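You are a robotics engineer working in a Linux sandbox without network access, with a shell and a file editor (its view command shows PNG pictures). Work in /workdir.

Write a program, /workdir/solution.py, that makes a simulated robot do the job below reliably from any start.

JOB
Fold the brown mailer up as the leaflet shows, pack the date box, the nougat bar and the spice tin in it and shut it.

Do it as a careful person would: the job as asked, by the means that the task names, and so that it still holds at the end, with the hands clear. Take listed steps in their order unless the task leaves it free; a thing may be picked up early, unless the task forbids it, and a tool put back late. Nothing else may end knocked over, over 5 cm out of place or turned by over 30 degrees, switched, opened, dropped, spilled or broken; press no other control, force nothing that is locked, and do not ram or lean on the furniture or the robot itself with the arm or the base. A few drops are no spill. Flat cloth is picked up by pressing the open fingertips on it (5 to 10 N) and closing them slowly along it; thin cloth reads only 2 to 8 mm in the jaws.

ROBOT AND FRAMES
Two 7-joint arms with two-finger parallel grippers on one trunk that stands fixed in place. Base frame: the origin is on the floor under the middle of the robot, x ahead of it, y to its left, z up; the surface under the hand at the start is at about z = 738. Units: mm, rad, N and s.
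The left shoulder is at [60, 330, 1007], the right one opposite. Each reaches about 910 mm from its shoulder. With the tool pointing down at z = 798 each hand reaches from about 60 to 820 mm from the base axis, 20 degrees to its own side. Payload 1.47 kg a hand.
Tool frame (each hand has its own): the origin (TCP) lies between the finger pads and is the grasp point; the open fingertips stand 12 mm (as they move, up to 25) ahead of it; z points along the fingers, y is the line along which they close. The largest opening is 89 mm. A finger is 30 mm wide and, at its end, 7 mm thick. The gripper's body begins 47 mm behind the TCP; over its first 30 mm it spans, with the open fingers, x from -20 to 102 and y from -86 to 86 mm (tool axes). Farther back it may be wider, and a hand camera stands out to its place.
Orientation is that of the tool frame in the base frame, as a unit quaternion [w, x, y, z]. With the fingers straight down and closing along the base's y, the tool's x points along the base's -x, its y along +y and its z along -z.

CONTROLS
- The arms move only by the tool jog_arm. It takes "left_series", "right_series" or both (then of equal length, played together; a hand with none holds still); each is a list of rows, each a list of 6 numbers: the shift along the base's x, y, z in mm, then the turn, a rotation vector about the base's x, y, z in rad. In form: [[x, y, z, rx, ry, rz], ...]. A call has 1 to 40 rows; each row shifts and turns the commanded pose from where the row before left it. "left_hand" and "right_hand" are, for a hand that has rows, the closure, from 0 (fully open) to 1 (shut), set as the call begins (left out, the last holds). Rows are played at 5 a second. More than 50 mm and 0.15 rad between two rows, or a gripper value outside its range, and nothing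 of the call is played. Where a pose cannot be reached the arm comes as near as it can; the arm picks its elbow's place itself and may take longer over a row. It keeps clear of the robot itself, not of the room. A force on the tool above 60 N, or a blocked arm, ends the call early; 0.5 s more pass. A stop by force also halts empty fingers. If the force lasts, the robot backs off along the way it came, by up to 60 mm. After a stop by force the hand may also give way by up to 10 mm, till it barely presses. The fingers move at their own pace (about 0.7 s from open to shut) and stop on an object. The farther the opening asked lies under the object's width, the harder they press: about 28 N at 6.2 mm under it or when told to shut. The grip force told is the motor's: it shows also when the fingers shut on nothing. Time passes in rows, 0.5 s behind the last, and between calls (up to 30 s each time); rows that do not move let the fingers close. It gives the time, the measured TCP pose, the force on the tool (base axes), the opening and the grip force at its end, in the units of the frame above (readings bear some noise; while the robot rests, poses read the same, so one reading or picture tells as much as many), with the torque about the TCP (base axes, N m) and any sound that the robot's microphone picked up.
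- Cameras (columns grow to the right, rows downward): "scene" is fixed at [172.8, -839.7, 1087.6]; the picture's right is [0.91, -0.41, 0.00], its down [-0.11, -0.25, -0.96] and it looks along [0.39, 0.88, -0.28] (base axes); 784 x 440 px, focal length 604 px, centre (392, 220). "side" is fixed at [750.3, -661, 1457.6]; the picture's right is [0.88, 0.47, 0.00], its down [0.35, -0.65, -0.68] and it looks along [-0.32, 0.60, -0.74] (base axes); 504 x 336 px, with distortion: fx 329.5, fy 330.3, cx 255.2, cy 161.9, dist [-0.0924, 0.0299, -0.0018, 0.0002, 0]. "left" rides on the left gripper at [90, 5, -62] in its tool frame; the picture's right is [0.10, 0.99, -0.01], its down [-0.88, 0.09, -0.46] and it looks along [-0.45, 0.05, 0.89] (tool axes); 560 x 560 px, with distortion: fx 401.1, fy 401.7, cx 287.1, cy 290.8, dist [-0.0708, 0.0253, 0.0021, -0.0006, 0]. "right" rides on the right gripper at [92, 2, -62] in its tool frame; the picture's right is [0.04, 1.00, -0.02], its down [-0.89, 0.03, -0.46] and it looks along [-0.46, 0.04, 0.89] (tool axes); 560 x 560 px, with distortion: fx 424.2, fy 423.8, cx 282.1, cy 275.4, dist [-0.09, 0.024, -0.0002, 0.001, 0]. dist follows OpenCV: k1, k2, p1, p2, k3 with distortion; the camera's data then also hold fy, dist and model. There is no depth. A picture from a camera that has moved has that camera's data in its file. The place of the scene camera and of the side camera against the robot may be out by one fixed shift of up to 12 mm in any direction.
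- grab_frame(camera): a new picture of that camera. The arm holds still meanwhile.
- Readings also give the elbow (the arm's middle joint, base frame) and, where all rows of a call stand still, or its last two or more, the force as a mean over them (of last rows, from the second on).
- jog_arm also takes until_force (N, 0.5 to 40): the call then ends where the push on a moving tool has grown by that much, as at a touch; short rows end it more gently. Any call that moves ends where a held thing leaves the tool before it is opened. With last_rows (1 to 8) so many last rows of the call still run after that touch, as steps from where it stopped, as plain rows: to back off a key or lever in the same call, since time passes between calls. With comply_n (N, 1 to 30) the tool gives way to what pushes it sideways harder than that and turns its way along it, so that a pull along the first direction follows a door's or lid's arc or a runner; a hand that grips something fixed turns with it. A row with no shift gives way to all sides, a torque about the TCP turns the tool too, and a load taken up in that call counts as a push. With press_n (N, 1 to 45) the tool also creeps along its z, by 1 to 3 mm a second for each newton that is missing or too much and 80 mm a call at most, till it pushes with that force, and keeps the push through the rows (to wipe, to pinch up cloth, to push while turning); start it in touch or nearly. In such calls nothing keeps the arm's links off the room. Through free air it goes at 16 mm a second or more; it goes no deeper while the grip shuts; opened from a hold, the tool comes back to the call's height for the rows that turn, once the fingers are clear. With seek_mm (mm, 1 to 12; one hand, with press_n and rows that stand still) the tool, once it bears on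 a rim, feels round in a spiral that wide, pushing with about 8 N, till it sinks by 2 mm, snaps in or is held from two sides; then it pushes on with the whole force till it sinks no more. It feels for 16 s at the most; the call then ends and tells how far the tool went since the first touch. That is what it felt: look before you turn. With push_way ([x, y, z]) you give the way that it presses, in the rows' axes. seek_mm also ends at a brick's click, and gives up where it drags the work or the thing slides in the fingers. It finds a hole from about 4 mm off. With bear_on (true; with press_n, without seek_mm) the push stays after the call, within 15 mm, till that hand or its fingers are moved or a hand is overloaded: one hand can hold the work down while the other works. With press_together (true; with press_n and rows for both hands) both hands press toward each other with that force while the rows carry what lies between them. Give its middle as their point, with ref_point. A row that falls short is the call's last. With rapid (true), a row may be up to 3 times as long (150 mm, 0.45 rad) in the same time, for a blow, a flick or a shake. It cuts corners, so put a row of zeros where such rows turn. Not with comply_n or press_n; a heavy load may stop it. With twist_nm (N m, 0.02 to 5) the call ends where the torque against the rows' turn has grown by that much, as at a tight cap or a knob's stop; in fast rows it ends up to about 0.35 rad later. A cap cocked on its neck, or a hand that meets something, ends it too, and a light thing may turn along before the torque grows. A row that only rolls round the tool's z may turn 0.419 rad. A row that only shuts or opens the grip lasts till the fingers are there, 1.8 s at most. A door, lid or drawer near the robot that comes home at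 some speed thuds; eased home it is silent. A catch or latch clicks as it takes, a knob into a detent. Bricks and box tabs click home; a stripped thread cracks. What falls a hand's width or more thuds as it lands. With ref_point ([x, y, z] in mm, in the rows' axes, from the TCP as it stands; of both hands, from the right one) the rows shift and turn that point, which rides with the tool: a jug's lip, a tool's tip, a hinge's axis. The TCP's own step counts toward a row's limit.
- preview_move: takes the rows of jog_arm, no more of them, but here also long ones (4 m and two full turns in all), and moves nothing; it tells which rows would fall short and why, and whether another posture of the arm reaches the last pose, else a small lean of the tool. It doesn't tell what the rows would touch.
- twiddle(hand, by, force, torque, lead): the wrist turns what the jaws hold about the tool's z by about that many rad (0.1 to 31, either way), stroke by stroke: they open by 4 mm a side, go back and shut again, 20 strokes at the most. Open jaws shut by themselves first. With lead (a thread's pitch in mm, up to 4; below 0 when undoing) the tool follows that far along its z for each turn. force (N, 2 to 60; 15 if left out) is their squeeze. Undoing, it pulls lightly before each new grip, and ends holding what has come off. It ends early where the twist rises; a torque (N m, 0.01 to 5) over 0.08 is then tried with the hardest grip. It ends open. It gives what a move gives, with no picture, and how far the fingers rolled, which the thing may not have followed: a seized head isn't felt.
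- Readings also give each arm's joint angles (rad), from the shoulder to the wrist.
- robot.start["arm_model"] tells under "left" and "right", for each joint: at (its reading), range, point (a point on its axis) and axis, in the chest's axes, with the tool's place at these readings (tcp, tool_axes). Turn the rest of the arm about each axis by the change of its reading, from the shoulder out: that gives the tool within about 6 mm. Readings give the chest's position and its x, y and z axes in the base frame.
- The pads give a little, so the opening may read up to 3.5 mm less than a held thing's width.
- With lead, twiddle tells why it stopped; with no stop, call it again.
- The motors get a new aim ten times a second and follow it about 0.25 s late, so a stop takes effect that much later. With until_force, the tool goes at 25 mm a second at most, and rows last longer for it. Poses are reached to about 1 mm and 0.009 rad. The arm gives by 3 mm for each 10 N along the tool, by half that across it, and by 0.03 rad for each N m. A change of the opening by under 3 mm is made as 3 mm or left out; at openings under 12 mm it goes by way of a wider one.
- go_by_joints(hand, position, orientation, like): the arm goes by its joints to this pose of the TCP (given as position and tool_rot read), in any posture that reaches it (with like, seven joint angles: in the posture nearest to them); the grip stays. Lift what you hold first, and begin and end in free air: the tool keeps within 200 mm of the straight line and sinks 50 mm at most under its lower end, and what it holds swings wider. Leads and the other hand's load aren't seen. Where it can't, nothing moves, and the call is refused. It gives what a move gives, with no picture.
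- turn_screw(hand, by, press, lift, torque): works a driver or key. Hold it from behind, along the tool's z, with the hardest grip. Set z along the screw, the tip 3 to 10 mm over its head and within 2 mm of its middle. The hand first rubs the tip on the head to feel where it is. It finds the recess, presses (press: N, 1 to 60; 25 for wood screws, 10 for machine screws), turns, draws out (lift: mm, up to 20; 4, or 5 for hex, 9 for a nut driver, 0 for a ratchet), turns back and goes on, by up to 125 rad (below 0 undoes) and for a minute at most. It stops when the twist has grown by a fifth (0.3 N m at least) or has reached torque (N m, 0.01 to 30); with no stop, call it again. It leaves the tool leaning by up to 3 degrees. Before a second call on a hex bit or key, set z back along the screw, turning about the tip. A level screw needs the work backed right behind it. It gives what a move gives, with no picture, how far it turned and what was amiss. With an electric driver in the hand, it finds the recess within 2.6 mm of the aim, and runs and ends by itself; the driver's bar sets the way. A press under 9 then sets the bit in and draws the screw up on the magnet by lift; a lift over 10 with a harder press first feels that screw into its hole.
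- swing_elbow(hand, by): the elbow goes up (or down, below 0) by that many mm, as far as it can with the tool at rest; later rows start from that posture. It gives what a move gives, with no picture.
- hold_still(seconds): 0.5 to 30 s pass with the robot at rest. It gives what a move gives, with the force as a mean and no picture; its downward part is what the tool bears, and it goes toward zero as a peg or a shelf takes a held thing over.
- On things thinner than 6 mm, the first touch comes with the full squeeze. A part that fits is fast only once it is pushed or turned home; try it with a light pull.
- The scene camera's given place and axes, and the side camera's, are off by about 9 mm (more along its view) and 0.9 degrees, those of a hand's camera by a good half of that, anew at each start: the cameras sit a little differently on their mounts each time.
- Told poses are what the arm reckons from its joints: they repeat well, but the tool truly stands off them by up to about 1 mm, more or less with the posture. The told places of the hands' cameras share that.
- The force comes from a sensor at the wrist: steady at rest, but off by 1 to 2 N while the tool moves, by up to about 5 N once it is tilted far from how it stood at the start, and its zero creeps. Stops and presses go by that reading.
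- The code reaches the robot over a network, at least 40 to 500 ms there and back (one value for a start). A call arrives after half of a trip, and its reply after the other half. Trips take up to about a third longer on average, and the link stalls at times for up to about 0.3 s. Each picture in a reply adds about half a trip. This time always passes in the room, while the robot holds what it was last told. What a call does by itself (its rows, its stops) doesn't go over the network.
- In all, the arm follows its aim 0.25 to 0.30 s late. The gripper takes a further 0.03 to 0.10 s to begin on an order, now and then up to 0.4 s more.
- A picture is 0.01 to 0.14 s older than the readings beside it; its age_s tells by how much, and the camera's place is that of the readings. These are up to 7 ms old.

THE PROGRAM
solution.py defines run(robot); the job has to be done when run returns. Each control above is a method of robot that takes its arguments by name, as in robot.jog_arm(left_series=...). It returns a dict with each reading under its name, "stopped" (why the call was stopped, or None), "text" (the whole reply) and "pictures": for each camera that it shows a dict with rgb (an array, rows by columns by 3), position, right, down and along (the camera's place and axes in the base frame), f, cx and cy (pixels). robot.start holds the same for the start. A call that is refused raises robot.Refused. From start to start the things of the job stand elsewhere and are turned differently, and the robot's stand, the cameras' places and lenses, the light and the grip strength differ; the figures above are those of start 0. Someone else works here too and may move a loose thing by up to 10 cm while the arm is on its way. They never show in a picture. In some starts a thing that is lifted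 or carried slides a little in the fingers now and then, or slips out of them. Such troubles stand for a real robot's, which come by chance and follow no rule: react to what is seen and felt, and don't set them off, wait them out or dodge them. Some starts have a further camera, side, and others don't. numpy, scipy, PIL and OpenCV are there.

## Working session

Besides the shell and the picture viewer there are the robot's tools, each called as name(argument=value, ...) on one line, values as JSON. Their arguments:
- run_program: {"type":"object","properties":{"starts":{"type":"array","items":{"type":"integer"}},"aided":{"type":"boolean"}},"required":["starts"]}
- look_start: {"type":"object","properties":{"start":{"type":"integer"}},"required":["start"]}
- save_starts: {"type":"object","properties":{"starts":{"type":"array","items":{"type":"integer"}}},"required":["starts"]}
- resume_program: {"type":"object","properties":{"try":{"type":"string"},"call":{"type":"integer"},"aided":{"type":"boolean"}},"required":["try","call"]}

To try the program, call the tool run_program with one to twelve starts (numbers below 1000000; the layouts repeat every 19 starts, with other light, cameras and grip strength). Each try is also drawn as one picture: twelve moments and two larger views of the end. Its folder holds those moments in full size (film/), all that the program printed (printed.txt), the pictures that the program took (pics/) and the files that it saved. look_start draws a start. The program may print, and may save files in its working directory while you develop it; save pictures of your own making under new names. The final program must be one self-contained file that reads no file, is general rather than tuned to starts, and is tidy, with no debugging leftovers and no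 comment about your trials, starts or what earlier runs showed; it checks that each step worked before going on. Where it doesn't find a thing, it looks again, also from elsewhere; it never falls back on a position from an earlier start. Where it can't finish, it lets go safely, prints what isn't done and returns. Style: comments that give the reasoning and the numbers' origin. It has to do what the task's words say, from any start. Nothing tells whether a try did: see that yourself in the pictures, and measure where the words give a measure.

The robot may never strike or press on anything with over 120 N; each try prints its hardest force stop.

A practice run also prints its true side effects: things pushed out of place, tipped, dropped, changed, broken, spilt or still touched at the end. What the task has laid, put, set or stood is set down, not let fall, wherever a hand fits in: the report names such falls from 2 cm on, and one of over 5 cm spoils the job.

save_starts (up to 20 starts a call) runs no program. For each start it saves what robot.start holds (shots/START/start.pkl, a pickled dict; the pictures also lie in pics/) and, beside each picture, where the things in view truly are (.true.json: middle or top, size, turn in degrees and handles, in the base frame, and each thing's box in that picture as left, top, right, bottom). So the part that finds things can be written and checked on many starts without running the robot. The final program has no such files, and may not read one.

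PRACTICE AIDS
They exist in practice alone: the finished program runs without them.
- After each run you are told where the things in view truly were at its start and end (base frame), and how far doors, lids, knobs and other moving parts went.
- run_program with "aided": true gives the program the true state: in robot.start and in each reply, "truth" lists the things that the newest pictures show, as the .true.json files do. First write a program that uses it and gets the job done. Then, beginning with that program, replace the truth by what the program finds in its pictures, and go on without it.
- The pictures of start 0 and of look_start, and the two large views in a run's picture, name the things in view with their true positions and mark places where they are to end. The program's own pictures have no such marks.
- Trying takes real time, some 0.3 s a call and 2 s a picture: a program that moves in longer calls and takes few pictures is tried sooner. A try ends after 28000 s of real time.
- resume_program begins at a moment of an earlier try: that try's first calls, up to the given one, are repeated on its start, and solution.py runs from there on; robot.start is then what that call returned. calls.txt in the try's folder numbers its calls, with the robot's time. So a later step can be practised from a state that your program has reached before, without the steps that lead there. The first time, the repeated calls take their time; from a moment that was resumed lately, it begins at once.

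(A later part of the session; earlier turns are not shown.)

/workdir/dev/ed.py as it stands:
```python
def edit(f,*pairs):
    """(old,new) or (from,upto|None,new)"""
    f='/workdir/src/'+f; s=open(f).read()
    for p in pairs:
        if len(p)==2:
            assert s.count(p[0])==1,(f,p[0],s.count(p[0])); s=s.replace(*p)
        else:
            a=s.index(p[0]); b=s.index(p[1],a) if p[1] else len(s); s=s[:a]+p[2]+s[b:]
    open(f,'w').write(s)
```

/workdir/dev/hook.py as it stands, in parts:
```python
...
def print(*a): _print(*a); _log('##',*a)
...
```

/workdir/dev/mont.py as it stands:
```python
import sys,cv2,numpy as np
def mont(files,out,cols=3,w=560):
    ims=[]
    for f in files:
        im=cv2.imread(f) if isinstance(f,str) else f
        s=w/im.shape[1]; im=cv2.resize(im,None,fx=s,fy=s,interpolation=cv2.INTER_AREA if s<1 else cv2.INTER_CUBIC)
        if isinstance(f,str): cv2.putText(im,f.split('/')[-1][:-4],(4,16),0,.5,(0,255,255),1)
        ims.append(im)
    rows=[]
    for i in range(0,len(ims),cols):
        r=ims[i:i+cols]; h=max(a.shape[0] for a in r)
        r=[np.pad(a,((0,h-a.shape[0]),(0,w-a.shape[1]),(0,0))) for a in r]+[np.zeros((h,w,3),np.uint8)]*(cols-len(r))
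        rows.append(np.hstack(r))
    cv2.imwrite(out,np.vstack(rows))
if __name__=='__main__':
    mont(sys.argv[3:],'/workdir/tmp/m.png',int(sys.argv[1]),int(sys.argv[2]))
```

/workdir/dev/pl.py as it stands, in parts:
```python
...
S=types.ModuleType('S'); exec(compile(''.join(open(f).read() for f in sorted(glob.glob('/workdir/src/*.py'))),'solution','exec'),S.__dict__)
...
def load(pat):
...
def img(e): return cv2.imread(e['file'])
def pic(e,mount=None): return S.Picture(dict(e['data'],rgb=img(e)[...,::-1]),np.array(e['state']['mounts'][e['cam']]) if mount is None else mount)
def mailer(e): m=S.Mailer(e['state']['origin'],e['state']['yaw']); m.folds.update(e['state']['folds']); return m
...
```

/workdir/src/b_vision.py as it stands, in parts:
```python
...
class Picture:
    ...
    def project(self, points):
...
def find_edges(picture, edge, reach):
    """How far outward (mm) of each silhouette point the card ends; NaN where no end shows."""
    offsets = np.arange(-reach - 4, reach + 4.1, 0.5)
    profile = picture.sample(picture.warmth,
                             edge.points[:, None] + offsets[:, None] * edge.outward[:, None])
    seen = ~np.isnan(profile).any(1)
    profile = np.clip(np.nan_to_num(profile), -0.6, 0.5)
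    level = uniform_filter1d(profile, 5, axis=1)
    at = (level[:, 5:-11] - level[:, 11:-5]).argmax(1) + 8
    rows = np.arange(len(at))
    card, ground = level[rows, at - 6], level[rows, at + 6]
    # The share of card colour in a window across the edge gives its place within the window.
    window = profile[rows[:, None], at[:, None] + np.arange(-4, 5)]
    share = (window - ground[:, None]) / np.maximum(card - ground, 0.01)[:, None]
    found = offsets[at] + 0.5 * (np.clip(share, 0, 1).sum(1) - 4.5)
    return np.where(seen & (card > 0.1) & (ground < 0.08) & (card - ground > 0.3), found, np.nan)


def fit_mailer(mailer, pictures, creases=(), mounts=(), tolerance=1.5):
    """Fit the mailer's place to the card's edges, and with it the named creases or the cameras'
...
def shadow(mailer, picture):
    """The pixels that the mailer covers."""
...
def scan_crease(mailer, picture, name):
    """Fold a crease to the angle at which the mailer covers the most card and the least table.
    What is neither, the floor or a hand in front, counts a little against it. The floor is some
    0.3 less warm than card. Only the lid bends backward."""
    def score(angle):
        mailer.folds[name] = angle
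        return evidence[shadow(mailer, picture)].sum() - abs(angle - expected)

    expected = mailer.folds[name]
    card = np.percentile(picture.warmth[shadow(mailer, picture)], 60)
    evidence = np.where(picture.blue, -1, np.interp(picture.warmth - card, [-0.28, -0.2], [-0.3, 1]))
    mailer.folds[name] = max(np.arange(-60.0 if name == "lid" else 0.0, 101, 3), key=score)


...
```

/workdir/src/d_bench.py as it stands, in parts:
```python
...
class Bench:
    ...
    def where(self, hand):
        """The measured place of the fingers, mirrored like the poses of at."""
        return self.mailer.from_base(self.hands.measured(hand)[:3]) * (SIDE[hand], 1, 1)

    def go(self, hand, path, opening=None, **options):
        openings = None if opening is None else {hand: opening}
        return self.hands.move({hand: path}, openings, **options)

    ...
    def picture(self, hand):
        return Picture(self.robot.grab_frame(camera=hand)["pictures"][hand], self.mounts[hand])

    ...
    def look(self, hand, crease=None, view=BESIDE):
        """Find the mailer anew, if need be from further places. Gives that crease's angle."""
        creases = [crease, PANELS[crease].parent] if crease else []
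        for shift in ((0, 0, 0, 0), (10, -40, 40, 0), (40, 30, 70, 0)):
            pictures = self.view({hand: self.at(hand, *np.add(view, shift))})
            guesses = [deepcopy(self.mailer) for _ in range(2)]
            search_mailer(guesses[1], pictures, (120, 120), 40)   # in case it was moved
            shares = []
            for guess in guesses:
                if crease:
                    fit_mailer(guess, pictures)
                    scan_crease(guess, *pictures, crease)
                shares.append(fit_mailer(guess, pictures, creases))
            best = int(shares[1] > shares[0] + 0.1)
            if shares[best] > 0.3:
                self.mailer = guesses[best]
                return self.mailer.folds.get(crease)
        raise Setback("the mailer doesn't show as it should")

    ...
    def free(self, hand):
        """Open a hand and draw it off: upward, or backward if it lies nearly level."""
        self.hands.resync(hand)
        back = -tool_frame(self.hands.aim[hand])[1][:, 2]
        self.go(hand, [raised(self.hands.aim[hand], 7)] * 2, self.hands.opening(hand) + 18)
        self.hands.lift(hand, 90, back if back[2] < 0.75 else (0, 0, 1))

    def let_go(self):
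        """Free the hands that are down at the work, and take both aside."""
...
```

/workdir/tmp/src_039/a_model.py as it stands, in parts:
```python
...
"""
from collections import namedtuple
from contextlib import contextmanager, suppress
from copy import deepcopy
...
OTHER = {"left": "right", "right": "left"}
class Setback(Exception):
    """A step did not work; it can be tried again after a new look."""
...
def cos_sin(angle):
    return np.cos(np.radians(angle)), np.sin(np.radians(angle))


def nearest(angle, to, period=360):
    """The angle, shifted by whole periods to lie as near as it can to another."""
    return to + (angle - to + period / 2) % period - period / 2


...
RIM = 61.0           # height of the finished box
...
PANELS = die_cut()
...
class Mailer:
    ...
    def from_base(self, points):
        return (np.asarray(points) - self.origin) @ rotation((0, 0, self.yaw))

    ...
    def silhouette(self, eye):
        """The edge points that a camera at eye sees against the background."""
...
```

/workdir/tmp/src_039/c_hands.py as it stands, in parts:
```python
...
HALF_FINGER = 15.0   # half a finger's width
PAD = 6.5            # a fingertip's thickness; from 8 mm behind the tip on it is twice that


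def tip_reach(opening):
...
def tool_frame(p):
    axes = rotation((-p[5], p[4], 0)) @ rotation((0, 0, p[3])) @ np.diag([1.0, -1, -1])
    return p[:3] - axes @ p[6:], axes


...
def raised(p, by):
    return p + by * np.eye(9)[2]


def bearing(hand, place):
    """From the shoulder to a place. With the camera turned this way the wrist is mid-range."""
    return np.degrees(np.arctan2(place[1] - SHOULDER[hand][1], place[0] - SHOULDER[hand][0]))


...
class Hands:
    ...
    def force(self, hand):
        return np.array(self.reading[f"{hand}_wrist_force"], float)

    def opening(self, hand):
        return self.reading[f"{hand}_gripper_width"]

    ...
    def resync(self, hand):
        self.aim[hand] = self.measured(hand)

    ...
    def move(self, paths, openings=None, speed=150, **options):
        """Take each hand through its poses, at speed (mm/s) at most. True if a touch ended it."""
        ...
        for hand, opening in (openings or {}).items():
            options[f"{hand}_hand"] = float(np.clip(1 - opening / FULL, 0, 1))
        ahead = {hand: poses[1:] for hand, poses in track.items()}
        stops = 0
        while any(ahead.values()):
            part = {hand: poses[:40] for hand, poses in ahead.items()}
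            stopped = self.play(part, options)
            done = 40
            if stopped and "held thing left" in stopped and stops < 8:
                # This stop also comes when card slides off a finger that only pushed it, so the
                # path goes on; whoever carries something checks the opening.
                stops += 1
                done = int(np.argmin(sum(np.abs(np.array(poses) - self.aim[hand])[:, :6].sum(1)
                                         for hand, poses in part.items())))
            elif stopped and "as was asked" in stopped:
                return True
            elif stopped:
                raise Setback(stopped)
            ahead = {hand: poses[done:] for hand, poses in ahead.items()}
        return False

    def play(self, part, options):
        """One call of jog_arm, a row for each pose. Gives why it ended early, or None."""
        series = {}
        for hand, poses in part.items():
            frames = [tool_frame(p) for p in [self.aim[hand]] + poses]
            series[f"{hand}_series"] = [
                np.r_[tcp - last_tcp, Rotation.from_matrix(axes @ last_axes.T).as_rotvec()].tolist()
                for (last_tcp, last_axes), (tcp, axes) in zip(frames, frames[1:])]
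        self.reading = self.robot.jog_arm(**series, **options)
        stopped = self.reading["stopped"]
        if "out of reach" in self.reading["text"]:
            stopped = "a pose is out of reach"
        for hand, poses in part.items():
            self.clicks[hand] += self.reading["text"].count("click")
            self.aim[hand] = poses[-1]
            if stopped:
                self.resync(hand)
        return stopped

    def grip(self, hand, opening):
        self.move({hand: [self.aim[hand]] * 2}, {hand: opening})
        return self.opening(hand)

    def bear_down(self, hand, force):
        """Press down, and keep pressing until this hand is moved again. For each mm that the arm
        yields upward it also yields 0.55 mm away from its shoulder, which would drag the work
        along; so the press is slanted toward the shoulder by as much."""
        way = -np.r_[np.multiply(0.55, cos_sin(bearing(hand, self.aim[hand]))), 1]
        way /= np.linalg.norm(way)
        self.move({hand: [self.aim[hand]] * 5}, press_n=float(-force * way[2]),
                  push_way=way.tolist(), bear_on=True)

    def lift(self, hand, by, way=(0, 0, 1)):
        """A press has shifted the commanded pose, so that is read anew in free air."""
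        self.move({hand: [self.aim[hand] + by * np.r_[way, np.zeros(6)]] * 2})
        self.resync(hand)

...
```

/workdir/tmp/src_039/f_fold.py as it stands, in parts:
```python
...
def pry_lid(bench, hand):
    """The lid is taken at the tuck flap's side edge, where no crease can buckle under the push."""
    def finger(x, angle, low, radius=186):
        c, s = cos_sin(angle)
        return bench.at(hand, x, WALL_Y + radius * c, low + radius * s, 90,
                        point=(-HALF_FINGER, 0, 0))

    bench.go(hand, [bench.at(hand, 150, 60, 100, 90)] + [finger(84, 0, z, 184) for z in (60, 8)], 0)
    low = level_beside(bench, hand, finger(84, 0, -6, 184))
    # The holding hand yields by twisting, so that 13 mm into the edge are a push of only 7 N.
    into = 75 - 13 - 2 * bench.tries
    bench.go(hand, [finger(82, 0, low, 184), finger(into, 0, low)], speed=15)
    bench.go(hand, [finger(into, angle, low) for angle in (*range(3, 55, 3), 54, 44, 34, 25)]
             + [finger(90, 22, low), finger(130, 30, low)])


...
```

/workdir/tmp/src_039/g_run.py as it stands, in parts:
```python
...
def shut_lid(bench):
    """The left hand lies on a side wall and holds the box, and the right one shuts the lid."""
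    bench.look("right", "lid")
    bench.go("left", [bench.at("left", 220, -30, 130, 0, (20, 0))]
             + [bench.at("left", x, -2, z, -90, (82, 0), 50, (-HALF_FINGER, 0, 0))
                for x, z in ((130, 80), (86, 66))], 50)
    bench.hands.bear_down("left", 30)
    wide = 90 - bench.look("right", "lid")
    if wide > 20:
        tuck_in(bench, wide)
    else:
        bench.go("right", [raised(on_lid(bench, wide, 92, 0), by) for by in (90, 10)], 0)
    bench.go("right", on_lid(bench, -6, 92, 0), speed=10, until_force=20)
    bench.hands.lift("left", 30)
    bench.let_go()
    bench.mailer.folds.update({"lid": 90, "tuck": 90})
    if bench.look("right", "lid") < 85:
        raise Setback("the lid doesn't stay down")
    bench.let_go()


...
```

```bash
cd /workdir && cat > tmp/w.py <<'E'
import sys; sys.path.insert(0,'dev')
from pl import *
ims=[]
for pat,n,angs in (('039_start17',505,(-37,)),('039_start3',547,(91,80))):
  for e in load(pat):
    if e['n']==n:
      for a in angs:
        p=pic(e); m=mailer(e); m.folds['lid']=a; m.folds['back']=90; S.fit_mailer(m,[p]); im=cv2.resize(img(e),None,fx=2,fy=2)
        sh=S.shadow(m,p); print(np.percentile(p.warmth[sh],[5,20,50,60,80]).round(2), np.percentile(p.warmth[~sh&~p.blue],[5,20,50,80,95,99]).round(2))
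        for q in p.project(m.silhouette(p.eye).points): cv2.circle(im,tuple(np.round(q*2+.5).astype(int)),2,(0,0,255),-1)
        ims.append(im[320:1000,280:960])
mont(ims,'tmp/m.png',3,480)
E
python tmp/w.py
```

```text
[-0.13  0.26  0.44  0.47  0.51] [-0.14 -0.05  0.04  0.15  0.18  0.2 ]
[0.38 0.46 0.49 0.51 0.57] [-0.16 -0.1   0.01  0.12  0.15  0.18]
[0.31 0.46 0.49 0.51 0.57] [-0.16 -0.1   0.01  0.12  0.15  0.18]
```

View /workdir/tmp/m.png

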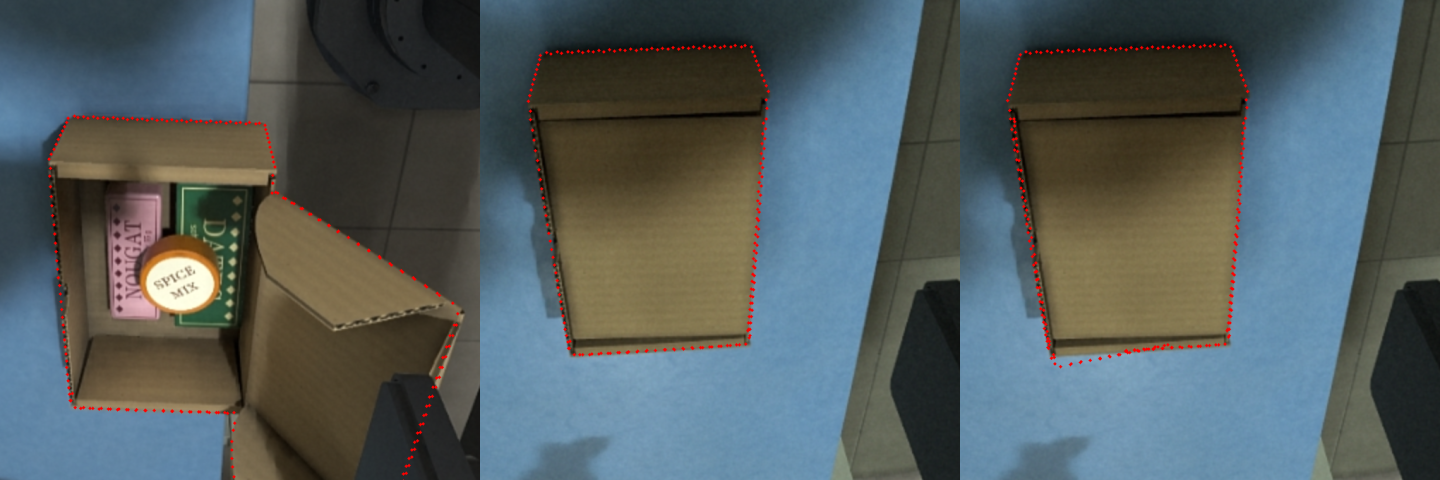

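```bash
cd /workdir && python - <<'E'
import sys; sys.path.insert(0,'dev')
from ed import edit
edit('b_vision.py',('101, 3), key=score)','101, 2), key=score)'),
('seen & (card > 0.1) & (ground < 0.08) & (card - ground > 0.3)','seen & (card > 0.1) & (card - ground > 0.24)'))
edit('d_bench.py',('''        creases = [crease, PANELS[crease].parent] if crease else []
''',''),('''                shares.append(fit_mailer(guess, pictures, creases))
''','''                loose = [wall for wall in ("front", "back") if 5 < guess.folds[wall] < 85]
                shares.append(fit_mailer(guess, pictures, loose))
'''))
E
cat > dev/sc.py <<'E'
"""evaluate the crease scan on the saved looks: sc.py RUNPAT..."""
import sys,json,os; sys.path.insert(0,'/workdir/dev')
from pl import *
from copy import deepcopy
from collections import defaultdict
TN={'front':'front wall','back':'back wall','lid':'lid','tuck':'tuck flap'}
for h in S.HANDS:
    for a,b in (('front ear',)*2,('back ear',)*2,('wing','lid wing'),('outer','outer wall'),('top','wall top'),('inner','inner wall')): TN[f'{h} {a}']=f'{S.OTHER[h]} {b}'
CR={3:['front'],4:['back'],5:['front','back'],6:['right front ear','right back ear'],7:['left front ear','left back ear'],8:['back','left outer'],9:['back','right outer'],10:['left outer'],11:['tuck','left wing'],12:['right wing','lid'],16:['lid']}
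def truepose(T):
    A=[];B=[]
    for n,p in (('front wall',(0,-56.5)),('back wall',(0,56.5)),('left outer wall',(-90.7,0)),('right outer wall',(90.7,0))):
        if 'brown mailer '+n in T: A.append(p); B.append(T['brown mailer '+n]['pivot'][:2])
    if 'brown mailer' in T: A.append((0,0)); B.append(T['brown mailer']['centre'][:2])
    if len(A)<2: return None
    a=np.array(A)@[1,1j]; b=np.array(B)@[1,1j]; r=np.vdot(a-a.mean(),b-b.mean()); r/=abs(r); o=b.mean()-r*a.mean()
    return o.real,o.imag,S.nearest(np.degrees(np.angle(r)),90)
if __name__=='__main__':
  R=defaultdict(list); PE=defaultdict(list)
  for pat in sys.argv[1:]:
   for e in load(pat):
    st=json.load(open('/workdir/runs/'+e['run']+'/states.json')); step=max([int(k) for k,v in st.items() if v['call']<e['n']])
    if step<3 or e['who'].split(':')[0] in('take_hold','slid','survey'): continue
    m0=mailer(e); p=pic(e); c=m0.from_base(p.eye); view='A' if abs(c[0])<100 else 'B' if abs(c[0])<270 else 'F'
    if step>10: m0.folds['back']=90
    if step==16 and '17' in e['run']: m0.folds.update(lid=-37,tuck=73)
    m=deepcopy(m0)
    for cr in CR.get(step,[]) if view!='F' else []:
        if step in(11,12) and (view=='A')!=('wing' in cr): continue
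        S.fit_mailer(m,[p]); S.scan_crease(m,p,cr); t=e['T'].get('brown mailer '+TN[cr],{}).get('now')
        R[cr.split()[-1]].append('%.0f'%m.folds[cr]+('' if t is None else '(%.0f)'%t))
    sh=S.fit_mailer(m,[p],[w for w in('front','back') if 5<m.folds[w]<85]); tp=truepose(e['T'])
    if tp: PE[e['run']].append([*(np.r_[m.origin[:2],m.yaw]-tp),sh])
  for k,v in R.items(): print(k,*v)
  for k,v in PE.items(): v=np.array(v); print(k,'rms',np.sqrt((v[:,:3]**2).mean(0)).round(2),'max',abs(v[:,:3]).max(0).round(1),'share min/med',v[:,3].min().round(2),np.median(v[:,3]).round(2))
E
python dev/sc.py 039; sed -i 's/\[-0.28, -0.2\], \[-0.3, 1\]/[-0.28, -0.2], [-0.7, 1]/' src/b_vision.py; python dev/sc.py 039
```

```text
front 0(0) 28(26) 30(26) 74(72) 72(72) 74(72) 0(0) 32(28) 30(28) 76(77) 78(77) 78(77)
back 2(-0) 16(15) 16(14) 16(14) 16(14) 76(75) 74 90(90) 74 74 88(90) 2(0) 12(13) 14(13) 14(13) 14(13) 74(73) 70 88(89) 74 74 90(89)
ear 0 0 100 0 100 0 100 92 0 0 94 0 92 0 94 90 0 0 90 2 94 2 100 92 2 0 90 6 86 6 86 92
outer 0 0 44(42) 0 0 26(25) 26 0 0 42(41) 0 0 20(19) 20
tuck 0 72 0 72
wing 0 90 0 94 0 92 0 92
lid -4(-1) -40 -38(-37) -38(-37) -38(-37) -2(-1) -40 -38(-37) -38(-37) 90 86 86(92) 90 86 86(92) 90
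039_start17 rms [0.97 0.64 0.46] max [3.6 1.6 1.5] share min/med 0.42 0.69
039_start3 rms [0.83 0.83 0.43] max [2.6 1.7 1.4] share min/med 0.41 0.76
front 0(0) 32(26) 30(26) 74(72) 74(72) 74(72) 0(0) 32(28) 32(28) 78(77) 78(77) 78(77)
back 2(-0) 16(15) 16(14) 16(14) 16(14) 76(75) 74 90(90) 74 74 88(90) 0(0) 12(13) 12(13) 12(13) 12(13) 74(73) 72 88(89) 74 74 90(89)
ear 0 0 100 0 100 0 100 92 2 0 96 2 96 2 96 90 2 0 90 4 96 2 100 92 2 6 94 6 86 6 86 92
outer 0 0 40(42) 0 0 24(25) 26 0 0 42(41) 0 0 20(19) 20
tuck 0 72 0 72
wing 0 90 0 94 0 94 0 92
lid -4(-1) -40 -38(-37) -38(-37) -38(-37) -2(-1) -38 -38(-37) -38(-37) 90 86 86(92) 90 86 86(92) 90
039_start17 rms [0.97 0.64 0.47] max [3.6 1.6 1.5] share min/med 0.42 0.69
039_start3 rms [0.83 0.83 0.41] max [2.6 1.7 1.4] share min/med 0.41 0.76
```

```bash
cd /workdir && diff -r tmp/src_039 src
```

```text
diff -r tmp/src_039/b_vision.py src/b_vision.py
113c113
<     return np.where(seen & (card > 0.1) & (ground < 0.08) & (card - ground > 0.3), found, np.nan)
---
>     return np.where(seen & (card > 0.1) & (card - ground > 0.24), found, np.nan)
161,162c161,174
< def scan_crease(mailer, pictures, name):
<     """Fold a crease to the angle at which the most edges show. Only the lid bends backward."""
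---
> def shadow(mailer, picture):
>     """The pixels that the mailer covers."""
>     mask = np.zeros(picture.warmth.shape, np.uint8)
>     for panel, turn, shift in zip(PANELS.values(), *mailer.frames()):
>         corners = np.vstack([np.insert(panel.outline, 2, face * CARD / 2, 1) for face in (-1, 1)])
>         pixels = np.round(picture.project(corners @ turn.T + shift)).astype(np.int32)
>         cv2.fillConvexPoly(mask, cv2.convexHull(pixels), 1)
>     return mask > 0
> 
> 
> def scan_crease(mailer, picture, name):
>     """Fold a crease to the angle at which the mailer covers the most card and the least table.
>     What is neither, the floor or a hand in front, counts a little against it. The floor is some
>     0.3 less warm than card. Only the lid bends backward."""
165,167c177
<         edges = [mailer.silhouette(picture.eye) for picture in pictures]
<         return sum(contrast(picture, edge.points, 3 * edge.outward).sum()
<                    for picture, edge in zip(pictures, edges)) - 0.01 * abs(angle - expected)
---
>         return evidence[shadow(mailer, picture)].sum() - abs(angle - expected)
170c180,182
<     mailer.folds[name] = max(np.arange(-60.0 if name == "lid" else 0.0, 101, 4), key=score)
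---
>     card = np.percentile(picture.warmth[shadow(mailer, picture)], 60)
>     evidence = np.where(picture.blue, -1, np.interp(picture.warmth - card, [-0.28, -0.2], [-0.7, 1]))
>     mailer.folds[name] = max(np.arange(-60.0 if name == "lid" else 0.0, 101, 2), key=score)
diff -r tmp/src_039/d_bench.py src/d_bench.py
66d65
<         creases = [crease, PANELS[crease].parent] if crease else []
75,76c74,76
<                     scan_crease(guess, pictures, crease)
<                 shares.append(fit_mailer(guess, pictures, creases))
---
>                     scan_crease(guess, *pictures, crease)
>                 loose = [wall for wall in ("front", "back") if 5 < guess.folds[wall] < 85]
>                 shares.append(fit_mailer(guess, pictures, loose))
```

```bash
cd /workdir && python - <<'E'
import sys; sys.path.insert(0,'dev')
from ed import edit
edit('b_vision.py',('''    evidence = np.where(picture.blue, -1, np.interp(picture.warmth - card, [-0.28, -0.2], [-0.7, 1]))
''','''    evidence = np.interp(picture.warmth - card, [-0.28, -0.2], [-0.4, 1])
    evidence[picture.blue] = -1
'''))
edit('c_hands.py',
('''            if stopped and "held thing left" in stopped and stops < 8:
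''','''            ahead = {hand: poses[done:]''','''            if stopped:
                if "as was asked" in stopped:
                    return True
                misses = sum(np.linalg.norm((np.array(poses) - self.aim[hand])[:, :6], axis=1)
                             for hand, poses in part.items())
                done = int(misses.argmin())
                stops += 1
                # A path goes on past a pose that was nearly reached. It also goes on when a
                # "held thing" is lost, as that is told too when card slides off a finger that
                # only pushed it; whoever carries something checks the grip.
                nearly = stopped == OUT_OF_REACH and self.shortfall() < 8
                if stops > 8 or not (nearly or "held thing left" in stopped):
                    raise Setback(stopped)
                done += nearly
'''),
('''            stopped = "a pose is out of reach"
''','''            stopped = OUT_OF_REACH
'''),
('''PAD = 6.5            # a fingertip's thickness; from 8 mm behind the tip on it is twice that
''','''PAD = 6.5            # a fingertip's thickness; from 8 mm behind the tip on it is twice that
OUT_OF_REACH = "a pose is out of reach"
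'''),
('''    def grip(self, hand, opening):
''','''    def shortfall(self):
        told = re.findall(r"short by ([\\d.]+) mm", self.reading["text"])
        return max(map(float, told), default=np.inf)

    def grip(self, hand, opening):
'''),
('    def bear_down','    def lift','''    def give(self, hand):
        """The way in which an arm yields to a push from below: for each mm upward, 0.55 mm away
        from its shoulder if the hand points down, and less if it lies level."""
        slant = np.interp(tool_frame(self.aim[hand])[1][2, 2], [-0.8, 0], [0.55, 0.1])
        return np.r_[np.multiply(slant, cos_sin(bearing(hand, self.aim[hand]))), 1]

    def bear_down(self, hand, force):
        """Press down, and keep pressing until this hand is moved again. The press goes straight
        against the arm's give, which would otherwise drag the work along."""
        way = -self.give(hand) / np.linalg.norm(self.give(hand))
        self.move({hand: [self.aim[hand]] * 5}, press_n=float(-force * way[2]),
                  push_way=way.tolist(), bear_on=True)

    def ease_off(self, hand, opening):
        """End a press the way it came. The arm has yielded by about 1 mm for each 2 N."""
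        self.resync(hand)
        back = self.give(hand) * max(self.force(hand)[2], 0) / 2
        self.move({hand: [self.aim[hand] + np.r_[back, np.zeros(6)]] * 2}, {hand: opening})

'''))
edit('a_model.py',('from collections import namedtuple\n','import re\nfrom collections import namedtuple\n'))
edit('d_bench.py',('''        self.hands.resync(hand)
        back = -tool_frame(self.hands.aim[hand])[1][:, 2]
        self.go(hand, [raised(self.hands.aim[hand], 7)] * 2, self.hands.opening(hand) + 18)
''','''        self.hands.ease_off(hand, self.hands.opening(hand) + 18)
        back = -tool_frame(self.hands.aim[hand])[1][:, 2]
'''))
edit('f_fold.py',('(*range(3, 55, 3), 54, 44, 34, 25)','(*range(2, 54, 3), 53, 44, 34, 25)'))
edit('g_run.py',('''    bench.hands.lift("left", 30)
    bench.let_go()
    bench.mailer.folds.update({"lid": 90, "tuck": 90})
    if bench.look("right", "lid") < 85:
''','''    down = bench.where("right")[2] < RIM + 4
    bench.hands.lift("left", 30)
    bench.let_go()
    bench.mailer.folds.update({"lid": 90, "tuck": 90})
    if bench.look("right", "lid") < 83 or not down:
'''))
E
grep -n "shut_lid\|tuck_in" runs/039_start3/log.txt | head -16 | cut -c1-200
dev/mk tries=3
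```

```text
524: 523 shut_lid:1541/look t1199 R[-149.4 -0.8 256.7]F[0 -0 0]w88.3/0.1 
526: 525 shut_lid:1542 t1206 L[85.0 -0.7 81.3]F[-1 0 1]w50.4/0 
527: 526 shut_lid:1545/bear_down t1208 L[84.8 4.4 76.1]F[-3 -5 26]w50.4/0 
528: 527 shut_lid:1546/look t1210 L[84.8 4.5 76.0]F[-3 -4 26]w50.4/0 R[-149.1 -0.6 257.1]F[0 -0 -1]w88.3/0 
530: 529 tuck_in:1528 t1215 L[84.7 4.5 76.0]F[-2 -3 28]w50.4/0.1 R[0.2 78.5 137.3]F[0 -0 -0]w88.3/0 
531: 530 tuck_in:1530 t1220 L[84.8 4.6 76.0]F[-2 -3 28]w50.4/0 R[-0.2 -60.9 119.0]F[-1 2 1]w88.7/1.2 
532: 531 tuck_in:1531 t1221 L[84.7 4.7 76.0]F[-2 -3 27]w50.4/0 R[-0.0 -44.5 119.6]F[0 -0 2]w56.0/0.2 
533: 532 tuck_in:1532 t1224 L[84.7 4.7 76.1]F[-2 -3 27]w50.4/0.1 R[-0.5 -10.3 92.6]F[-0 -3 2]w56.8/1.5 
534: 533 tuck_in:1533 t1226 L[84.7 4.7 76.1]F[-2 -3 27]w50.4/0 R[-0.2 -18.4 79.8]F[-2 3 5]w58.3/6.1 
535: 534 tuck_in:1534 t1227 L[84.7 4.8 76.0]F[-2 -2 27]w50.4/0.1 R[-0.1 -56.4 71.6]F[1 1 1]w56.0/0.7 stopped in row 3 (right hand): the held thing left the tool
536: 535 tuck_in:1534 t1228 L[84.7 4.8 76.0]F[-2 -2 27]w50.4/0 R[-0.2 -62.4 70.5]F[1 2 2]w56.4/1 
537: 536 tuck_in:1536 t1230 L[84.7 4.8 76.0]F[-2 -2 27]w50.4/0 R[-0.2 -54.1 66.9]F[-0 -0 -0]w38.4/0.1 
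538: 537 tuck_in:1536 t1231 L[84.6 4.9 76.0]F[-2 -2 27]w50.4/0.1 R[0.2 -45.1 67.4]F[0 -0 -0]w19.6/0 
539: 538 tuck_in:1536 t1233 L[84.6 4.9 76.0]F[-2 -2 27]w50.4/0.2 R[-0.2 -34.8 67.2]F[0 -0 -0]w0.0/17 
540: 539 shut_lid:1551 t1236 L[84.6 4.8 76.0]F[-2 -3 27]w50.4/0 R[-0.4 -35.3 57.1]F[-3 2 11]w0.0/15 
541: 540 shut_lid:1552/lift t1237 L[87.7 9.7 92.1]F[-1 1 1]w50.4/0 R[-0.3 -35.4 57.0]F[-4 3 11]w0.0/16 
```

run_program(starts=[5,1,10,0], aided=true)

```text
start 5: the program ran to its end; ended at 729 s after 335 calls; force stops 0; side effects: none; picture: runs/040_start5/film.png
truly, at the start (base frame, mm): brown mailer middle [557.0, -170.0, 741.0], turned 107.0 degrees; date box middle [741.0, 158.0, 749.0], turned 44.0 degrees; brown mailer inside top [554.0, -171.0, 743.0], turned 107.0 degrees; nougat bar middle [605.0, -447.0, 748.0], turned 112.0 degrees; spice tin middle [380.0, -446.0, 749.0], turned -45.0 degrees; brown mailer right inner wall middle [502.0, 6.0, 741.0], turned to 0.0 degrees (shut 90.0, open 0.0); brown mailer right wall top middle [512.0, -24.0, 741.0], turned to 0.0 degrees (shut 90.0, open 0.0); brown mailer right outer wall middle [522.0, -55.0, 741.0], turned to -0.0 degrees (shut 90.0, open 0.0); brown mailer right back ear middle [444.0, -88.0, 741.0], turned to 0.0 degrees (shut 90.0, open 0.0); brown mailer left lid wing middle [425.0, -317.0, 741.0], turned to 0.0 degrees (shut 90.0, open 0.0); brown mailer right front ear middle [604.0, -37.0, 741.0], turned to -0.0 degrees (shut 90.0, open 0.0); brown mailer right lid wing middle [365.0, -124.0, 741.0], turned to 0.0 degrees (shut 90.0, open 0.0); brown mailer tuck flap middle [319.0, -244.0, 741.0], turned to -0.0 degrees (shut 90.0, open 0.0); brown mailer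 left back ear middle [511.0, -302.0, 741.0], turned to 0.0 degrees (shut 90.0, open 0.0); brown mailer lid middle [396.0, -220.0, 741.0], turned to -0.0 degrees (shut 90.0, open 0.0); brown mailer back wall middle [476.0, -195.0, 741.0], turned to -0.0 degrees (shut 90.0, open 0.0)
truly, at the end (base frame, mm): brown mailer middle [507.0, -13.0, 741.0], turned 81.0 degrees; date box middle [708.0, 251.0, 749.0], turned -45.0 degrees; brown mailer inside top [504.0, -13.0, 743.0], turned 81.0 degrees; nougat bar middle [605.0, -447.0, 748.0], turned 112.0 degrees; spice tin middle [380.0, -446.0, 749.0], turned -45.0 degrees; brown mailer right inner wall middle [534.0, 160.0, 780.0], turned to 1.0 degrees (shut 90.0, open 0.0); brown mailer right wall top middle [530.0, 132.0, 766.0], turned to 0.9 degrees (shut 90.0, open 0.0); brown mailer left wall top middle [486.0, -155.0, 765.0], turned to 96.1 degrees (shut 90.0, open 0.0); brown mailer right lid wing middle [429.0, 101.0, 849.0], turned to -0.7 degrees (shut 90.0, open 0.0); brown mailer left front ear middle [536.0, -105.0, 775.0], turned to 93.1 degrees (shut 90.0, open 0.0); brown mailer left inner wall middle [490.0, -127.0, 758.0], turned to 82.3 degrees (shut 90.0, open 0.0); brown mailer left outer wall middle [490.0, -130.0, 751.0], turned to 20.4 degrees (shut 90.0, open 0.0); brown mailer right outer wall middle [525.0, 103.0, 753.0], turned to 23.9 degrees (shut 90.0, open 0.0); brown mailer left lid wing middle [399.0, -99.0, 848.0], turned to -1.3 degrees (shut 90.0, open 0.0); brown mailer right back ear middle [479.0, 80.0, 775.0], turned to 88.6 degrees (shut 90.0, open 0.0); brown mailer right front ear middle [562.0, 67.0, 775.0], turned to 90.0 degrees (shut 90.0, open 0.0)
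truly, parts that move: brown mailer right inner wall turns from 90 (shut) to 0 (open) degrees: 0 at the start, 0 to 6.8 on the way, 1 at the end; brown mailer right wall top turns from 90 (shut) to 0 (open) degrees: 0 at the start, -0.3 to 7.7 on the way, 0.9 at the end; brown mailer right outer wall turns from 90 (shut) to 0 (open) degrees: -0 at the start, -0.7 to 84.4 on the way, 23.9 at the end; brown mailer right back ear turns from 90 (shut) to 0 (open) degrees: 0 at the start, 0 to 149.7 on the way, 88.6 at the end; brown mailer left lid wing turns from 90 (shut) to 0 (open) degrees: 0 at the start, -4.5 to 0.1 on the way, -1.3 at the end; brown mailer right front ear turns from 90 (shut) to 0 (open) degrees: -0 at the start, -0 to 154.1 on the way, 90 at the end; brown mailer right lid wing turns from 90 (shut) to 0 (open) degrees: 0 at the start, -0.7 to 0 on the way, -0.7 at the end; brown mailer tuck flap turns from 90 (shut) to 0 (open) degrees: -0 at the start, -1.2 to 1.1 on the way, 1 at the end
Setback while trying to fold the right side wall: the side flap didn't come up
Setback while trying to fold the right side wall: the mailer doesn't show as it should
Setback while trying to fold the right side wall: the side flap didn't come up

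start 1: the program ran to its end; ended at 438 s after 242 calls; force stops 1, the hardest at 60 N; side effects: none; picture: runs/040_start1/film.png
truly, at the start (base frame, mm): brown mailer middle [469.0, 206.0, 747.0], turned -30.0 degrees; date box middle [834.0, -16.0, 754.0], turned -46.0 degrees; brown mailer inside top [471.0, 209.0, 748.0], turned -30.0 degrees; nougat bar middle [423.0, 543.0, 754.0], turned 79.0 degrees; spice tin middle [584.0, -13.0, 754.0], turned -34.0 degrees; brown mailer left back ear middle [413.0, 334.0, 747.0], turned to 0.0 degrees (shut 90.0, open 0.0); brown mailer left lid wing middle [466.0, 403.0, 747.0], turned to 0.0 degrees (shut 90.0, open 0.0); brown mailer left outer wall middle [365.0, 265.0, 747.0], turned to -0.0 degrees (shut 90.0, open 0.0); brown mailer left wall top middle [337.0, 281.0, 747.0], turned to -0.0 degrees (shut 90.0, open 0.0); brown mailer left inner wall middle [309.0, 296.0, 747.0], turned to -0.0 degrees (shut 90.0, open 0.0); brown mailer back wall middle [511.0, 280.0, 747.0], turned to -0.0 degrees (shut 90.0, open 0.0); brown mailer lid middle [553.0, 353.0, 747.0], turned to -0.0 degrees (shut 90.0, open 0.0); brown mailer left front ear middle [330.0, 188.0, 747.0], turned to -0.0 degrees (shut 90.0, open 0.0); brown mailer tuck flap middle [592.0, 423.0, 747.0], turned to -0.0 degrees (shut 90.0, open 0.0); brown mailer front wall middle [427.0, 131.0, 747.0], turned to 0.0 degrees (shut 90.0, open 0.0); brown mailer right back ear middle [608.0, 223.0, 747.0], turned to 0.0 degrees (shut 90.0, open 0.0)
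truly, at the end (base frame, mm): brown mailer middle [499.0, 1.0, 747.0], turned 88.0 degrees; date box middle [711.0, 248.0, 754.0], turned -45.0 degrees; brown mailer inside top [495.0, 1.0, 748.0], turned 88.0 degrees; nougat bar middle [423.0, 543.0, 754.0], turned 79.0 degrees; spice tin middle [710.0, -259.0, 754.0], turned -19.0 degrees; brown mailer right inner wall middle [504.0, 185.0, 747.0], turned to 0.0 degrees (shut 90.0, open 0.0); brown mailer left inner wall middle [493.0, -183.0, 747.0], turned to 0.0 degrees (shut 90.0, open 0.0); brown mailer right wall top middle [503.0, 154.0, 747.0], turned to 0.0 degrees (shut 90.0, open 0.0); brown mailer left wall top middle [494.0, -151.0, 747.0], turned to 0.0 degrees (shut 90.0, open 0.0); brown mailer right outer wall middle [502.0, 121.0, 747.0], turned to 0.0 degrees (shut 90.0, open 0.0); brown mailer left outer wall middle [495.0, -119.0, 747.0], turned to 0.0 degrees (shut 90.0, open 0.0); brown mailer left front ear middle [580.0, -113.0, 747.0], turned to 1.3 degrees (shut 90.0, open 0.0); brown mailer right front ear middle [586.0, 111.0, 747.0], turned to 1.2 degrees (shut 90.0, open 0.0); brown mailer right back ear middle [418.0, 116.0, 747.0], turned to 0.9 degrees (shut 90.0, open 0.0); brown mailer left back ear middle [411.0, -108.0, 747.0], turned to 0.0 degrees (shut 90.0, open 0.0); brown mailer front wall middle [584.0, -1.0, 747.0], turned to -0.0 degrees (shut 90.0, open 0.0)
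truly, parts that move: brown mailer left back ear turns from 90 (shut) to 0 (open) degrees: 0 at the start, 0 to 0 on the way, 0 at the end; brown mailer left lid wing turns from 90 (shut) to 0 (open) degrees: 0 at the start, 0 to 0 on the way, 0 at the end; brown mailer left outer wall turns from 90 (shut) to 0 (open) degrees: -0 at the start, -1.9 to 0.1 on the way, 0 at the end; brown mailer left wall top turns from 90 (shut) to 0 (open) degrees: -0 at the start, -0 to -0 on the way, 0 at the end; brown mailer left inner wall turns from 90 (shut) to 0 (open) degrees: -0 at the start, -0 to -0 on the way, 0 at the end; brown mailer back wall turns from 90 (shut) to 0 (open) degrees: -0 at the start, -0 to -0 on the way, -0 at the end; brown mailer lid turns from 90 (shut) to 0 (open) degrees: -0 at the start, -0.1 to -0 on the way, -0.1 at the end; brown mailer left front ear turns from 90 (shut) to 0 (open) degrees: -0 at the start, -0.2 to 1.4 on the way, 1.3 at the end
Setback while trying to lift the front wall's edge: the front crease isn't bent far enough
Setback while trying to lift the front wall's edge: the front crease isn't bent far enough
Setback while trying to lift the front wall's edge: stopped in row 7 (right hand): the force on the tool passed its limit at 60 N (the readings are from after the stop); the commanded pose is now the measured one

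start 10: the program ran to its end; ended at 865 s after 379 calls; force stops 0; side effects: none; picture: runs/040_start10/film.png
truly, at the start (base frame, mm): brown mailer middle [449.0, -32.0, 744.0], turned 169.0 degrees; date box middle [589.0, -384.0, 751.0], turned 119.0 degrees; brown mailer inside top [448.0, -36.0, 745.0], turned 169.0 degrees; nougat bar middle [487.0, 230.0, 751.0], turned 127.0 degrees; spice tin middle [440.0, -409.0, 752.0], turned -105.0 degrees; brown mailer tuck flap middle [400.0, -277.0, 744.0], turned to -0.0 degrees (shut 90.0, open 0.0); brown mailer left lid wing middle [514.0, -219.0, 744.0], turned to 0.0 degrees (shut 90.0, open 0.0); brown mailer lid middle [415.0, -199.0, 744.0], turned to -0.0 degrees (shut 90.0, open 0.0); brown mailer front wall middle [466.0, 51.0, 744.0], turned to 0.0 degrees (shut 90.0, open 0.0); brown mailer left back ear middle [542.0, -137.0, 744.0], turned to 0.0 degrees (shut 90.0, open 0.0); brown mailer back wall middle [432.0, -116.0, 744.0], turned to -0.0 degrees (shut 90.0, open 0.0); brown mailer right lid wing middle [317.0, -179.0, 744.0], turned to 0.0 degrees (shut 90.0, open 0.0); brown mailer right front ear middle [356.0, 72.0, 744.0], turned to -0.0 degrees (shut 90.0, open 0.0); brown mailer left front ear middle [576.0, 28.0, 744.0], turned to -0.0 degrees (shut 90.0, open 0.0); brown mailer right outer wall middle [331.0, -9.0, 744.0], turned to -0.0 degrees (shut 90.0, open 0.0); brown mailer left outer wall middle [567.0, -56.0, 744.0], turned to -0.0 degrees (shut 90.0, open 0.0)
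truly, at the end (base frame, mm): brown mailer middle [510.0, -34.0, 744.0], turned 84.0 degrees; date box middle [589.0, -384.0, 751.0], turned 119.0 degrees; brown mailer inside top [506.0, -33.0, 745.0], turned 84.0 degrees; nougat bar middle [406.0, 312.0, 751.0], turned 45.0 degrees; spice tin middle [440.0, -409.0, 752.0], turned -105.0 degrees; brown mailer right inner wall middle [529.0, 142.0, 781.0], turned to 1.0 degrees (shut 90.0, open 0.0); brown mailer left inner wall middle [495.0, -165.0, 785.0], turned to 68.3 degrees (shut 90.0, open 0.0); brown mailer right wall top middle [526.0, 113.0, 768.0], turned to 0.9 degrees (shut 90.0, open 0.0); brown mailer right lid wing middle [433.0, 76.0, 853.0], turned to 0.1 degrees (shut 90.0, open 0.0); brown mailer left wall top middle [494.0, -182.0, 761.0], turned to 47.7 degrees (shut 90.0, open 0.0); brown mailer left front ear middle [540.0, -125.0, 777.0], turned to 89.5 degrees (shut 90.0, open 0.0); brown mailer left lid wing middle [411.0, -124.0, 853.0], turned to -0.1 degrees (shut 90.0, open 0.0); brown mailer left outer wall middle [497.0, -152.0, 751.0], turned to 13.5 degrees (shut 90.0, open 0.0); brown mailer right outer wall middle [523.0, 83.0, 755.0], turned to 22.7 degrees (shut 90.0, open 0.0); brown mailer right front ear middle [559.0, 49.0, 777.0], turned to 90.1 degrees (shut 90.0, open 0.0); brown mailer right back ear middle [480.0, 58.0, 777.0], turned to 88.0 degrees (shut 90.0, open 0.0)
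truly, parts that move: brown mailer tuck flap turns from 90 (shut) to 0 (open) degrees: -0 at the start, -0 to 1.1 on the way, 1 at the end; brown mailer left lid wing turns from 90 (shut) to 0 (open) degrees: 0 at the start, -0.1 to 0 on the way, -0.1 at the end; brown mailer lid turns from 90 (shut) to 0 (open) degrees: -0 at the start, -1.5 to 1 on the way, -1 at the end; brown mailer front wall turns from 90 (shut) to 0 (open) degrees: 0 at the start, 0 to 126.2 on the way, 74.9 at the end; brown mailer left back ear turns from 90 (shut) to 0 (open) degrees: 0 at the start, 0 to 150.6 on the way, 89.2 at the end; brown mailer back wall turns from 90 (shut) to 0 (open) degrees: -0 at the start, -0 to 131.4 on the way, 76 at the end; brown mailer right lid wing turns from 90 (shut) to 0 (open) degrees: 0 at the start, 0 to 0.1 on the way, 0.1 at the end; brown mailer right front ear turns from 90 (shut) to 0 (open) degrees: -0 at the start, -0 to 153.6 on the way, 90.1 at the end
Setback while trying to fold the right side wall: the side flap didn't come up
Setback while trying to fold the right side wall: the side flap didn't come up
Setback while trying to fold the right side wall: the side flap didn't come up

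start 0: the program ran to its end; ended at 1232 s after 603 calls; force stops 0; side effects: none; picture: runs/040_start0/film.png
truly, at the start (base frame, mm): brown mailer middle [526.0, -83.0, 740.0], turned 13.0 degrees; date box middle [646.0, 200.0, 747.0], turned -87.0 degrees; brown mailer inside top [525.0, -79.0, 741.0], turned 13.0 degrees; nougat bar middle [544.0, -395.0, 747.0], turned -104.0 degrees; spice tin middle [423.0, -280.0, 748.0], turned 29.0 degrees; brown mailer tuck flap middle [470.0, 160.0, 740.0], turned to -0.0 degrees (shut 90.0, open 0.0); brown mailer lid middle [488.0, 82.0, 740.0], turned to -0.0 degrees (shut 90.0, open 0.0); brown mailer left lid wing middle [390.0, 60.0, 740.0], turned to 0.0 degrees (shut 90.0, open 0.0); brown mailer back wall middle [507.0, 0.0, 740.0], turned to -0.0 degrees (shut 90.0, open 0.0); brown mailer right lid wing middle [586.0, 105.0, 740.0], turned to 0.0 degrees (shut 90.0, open 0.0); brown mailer left back ear middle [398.0, -26.0, 740.0], turned to 0.0 degrees (shut 90.0, open 0.0); brown mailer right back ear middle [617.0, 24.0, 740.0], turned to 0.0 degrees (shut 90.0, open 0.0); brown mailer left outer wall middle [409.0, -110.0, 740.0], turned to -0.0 degrees (shut 90.0, open 0.0); brown mailer left front ear middle [436.0, -190.0, 740.0], turned to -0.0 degrees (shut 90.0, open 0.0); brown mailer left wall top middle [378.0, -117.0, 740.0], turned to -0.0 degrees (shut 90.0, open 0.0); brown mailer right outer wall middle [643.0, -56.0, 740.0], turned to -0.0 degrees (shut 90.0, open 0.0)
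truly, at the end (base frame, mm): brown mailer middle [493.0, 11.0, 740.0], turned 88.0 degrees; date box middle [462.0, 12.0, 750.0], turned -92.0 degrees; brown mailer inside top [490.0, 12.0, 741.0], turned 88.0 degrees; nougat bar middle [513.0, 14.0, 750.0], turned -92.0 degrees; spice tin middle [481.0, 15.0, 769.0], turned 28.0 degrees; brown mailer right wall top middle [497.0, 99.0, 798.0], turned to 86.3 degrees (shut 90.0, open 0.0); brown mailer left wall top middle [490.0, -76.0, 798.0], turned to 83.4 degrees (shut 90.0, open 0.0); brown mailer left front ear middle [522.0, -77.0, 768.0], turned to 89.5 degrees (shut 90.0, open 0.0); brown mailer right front ear middle [529.0, 98.0, 768.0], turned to 89.5 degrees (shut 90.0, open 0.0); brown mailer right outer wall middle [497.0, 102.0, 769.0], turned to 89.5 degrees (shut 90.0, open 0.0); brown mailer left outer wall middle [490.0, -80.0, 769.0], turned to 89.6 degrees (shut 90.0, open 0.0); brown mailer right inner wall middle [497.0, 95.0, 770.0], turned to 92.9 degrees (shut 90.0, open 0.0); brown mailer left inner wall middle [490.0, -72.0, 770.0], turned to 95.9 degrees (shut 90.0, open 0.0); brown mailer right lid wing middle [496.0, 91.0, 774.0], turned to 89.5 degrees (shut 90.0, open 0.0); brown mailer left lid wing middle [490.0, -68.0, 774.0], turned to 89.7 degrees (shut 90.0, open 0.0); brown mailer right back ear middle [466.0, 100.0, 767.0], turned to 89.5 degrees (shut 90.0, open 0.0)
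truly, parts that move: brown mailer tuck flap turns from 90 (shut) to 0 (open) degrees: -0 at the start, -0.7 to 122.8 on the way, 88 at the end; brown mailer lid turns from 90 (shut) to 0 (open) degrees: -0 at the start, -67.8 to 91.5 on the way, 91.5 at the end; brown mailer left lid wing turns from 90 (shut) to 0 (open) degrees: 0 at the start, -0.2 to 151.7 on the way, 89.7 at the end; brown mailer back wall turns from 90 (shut) to 0 (open) degrees: -0 at the start, -0 to 130.9 on the way, 91.2 at the end; brown mailer right lid wing turns from 90 (shut) to 0 (open) degrees: 0 at the start, 0 to 150.9 on the way, 89.5 at the end; brown mailer left back ear turns from 90 (shut) to 0 (open) degrees: 0 at the start, 0 to 152.1 on the way, 89.5 at the end; brown mailer right back ear turns from 90 (shut) to 0 (open) degrees: 0 at the start, 0 to 151.1 on the way, 89.5 at the end; brown mailer left outer wall turns from 90 (shut) to 0 (open) degrees: -0 at the start, -0 to 90.3 on the way, 89.6 at the end
The mailer is folded, packed and shut.
```

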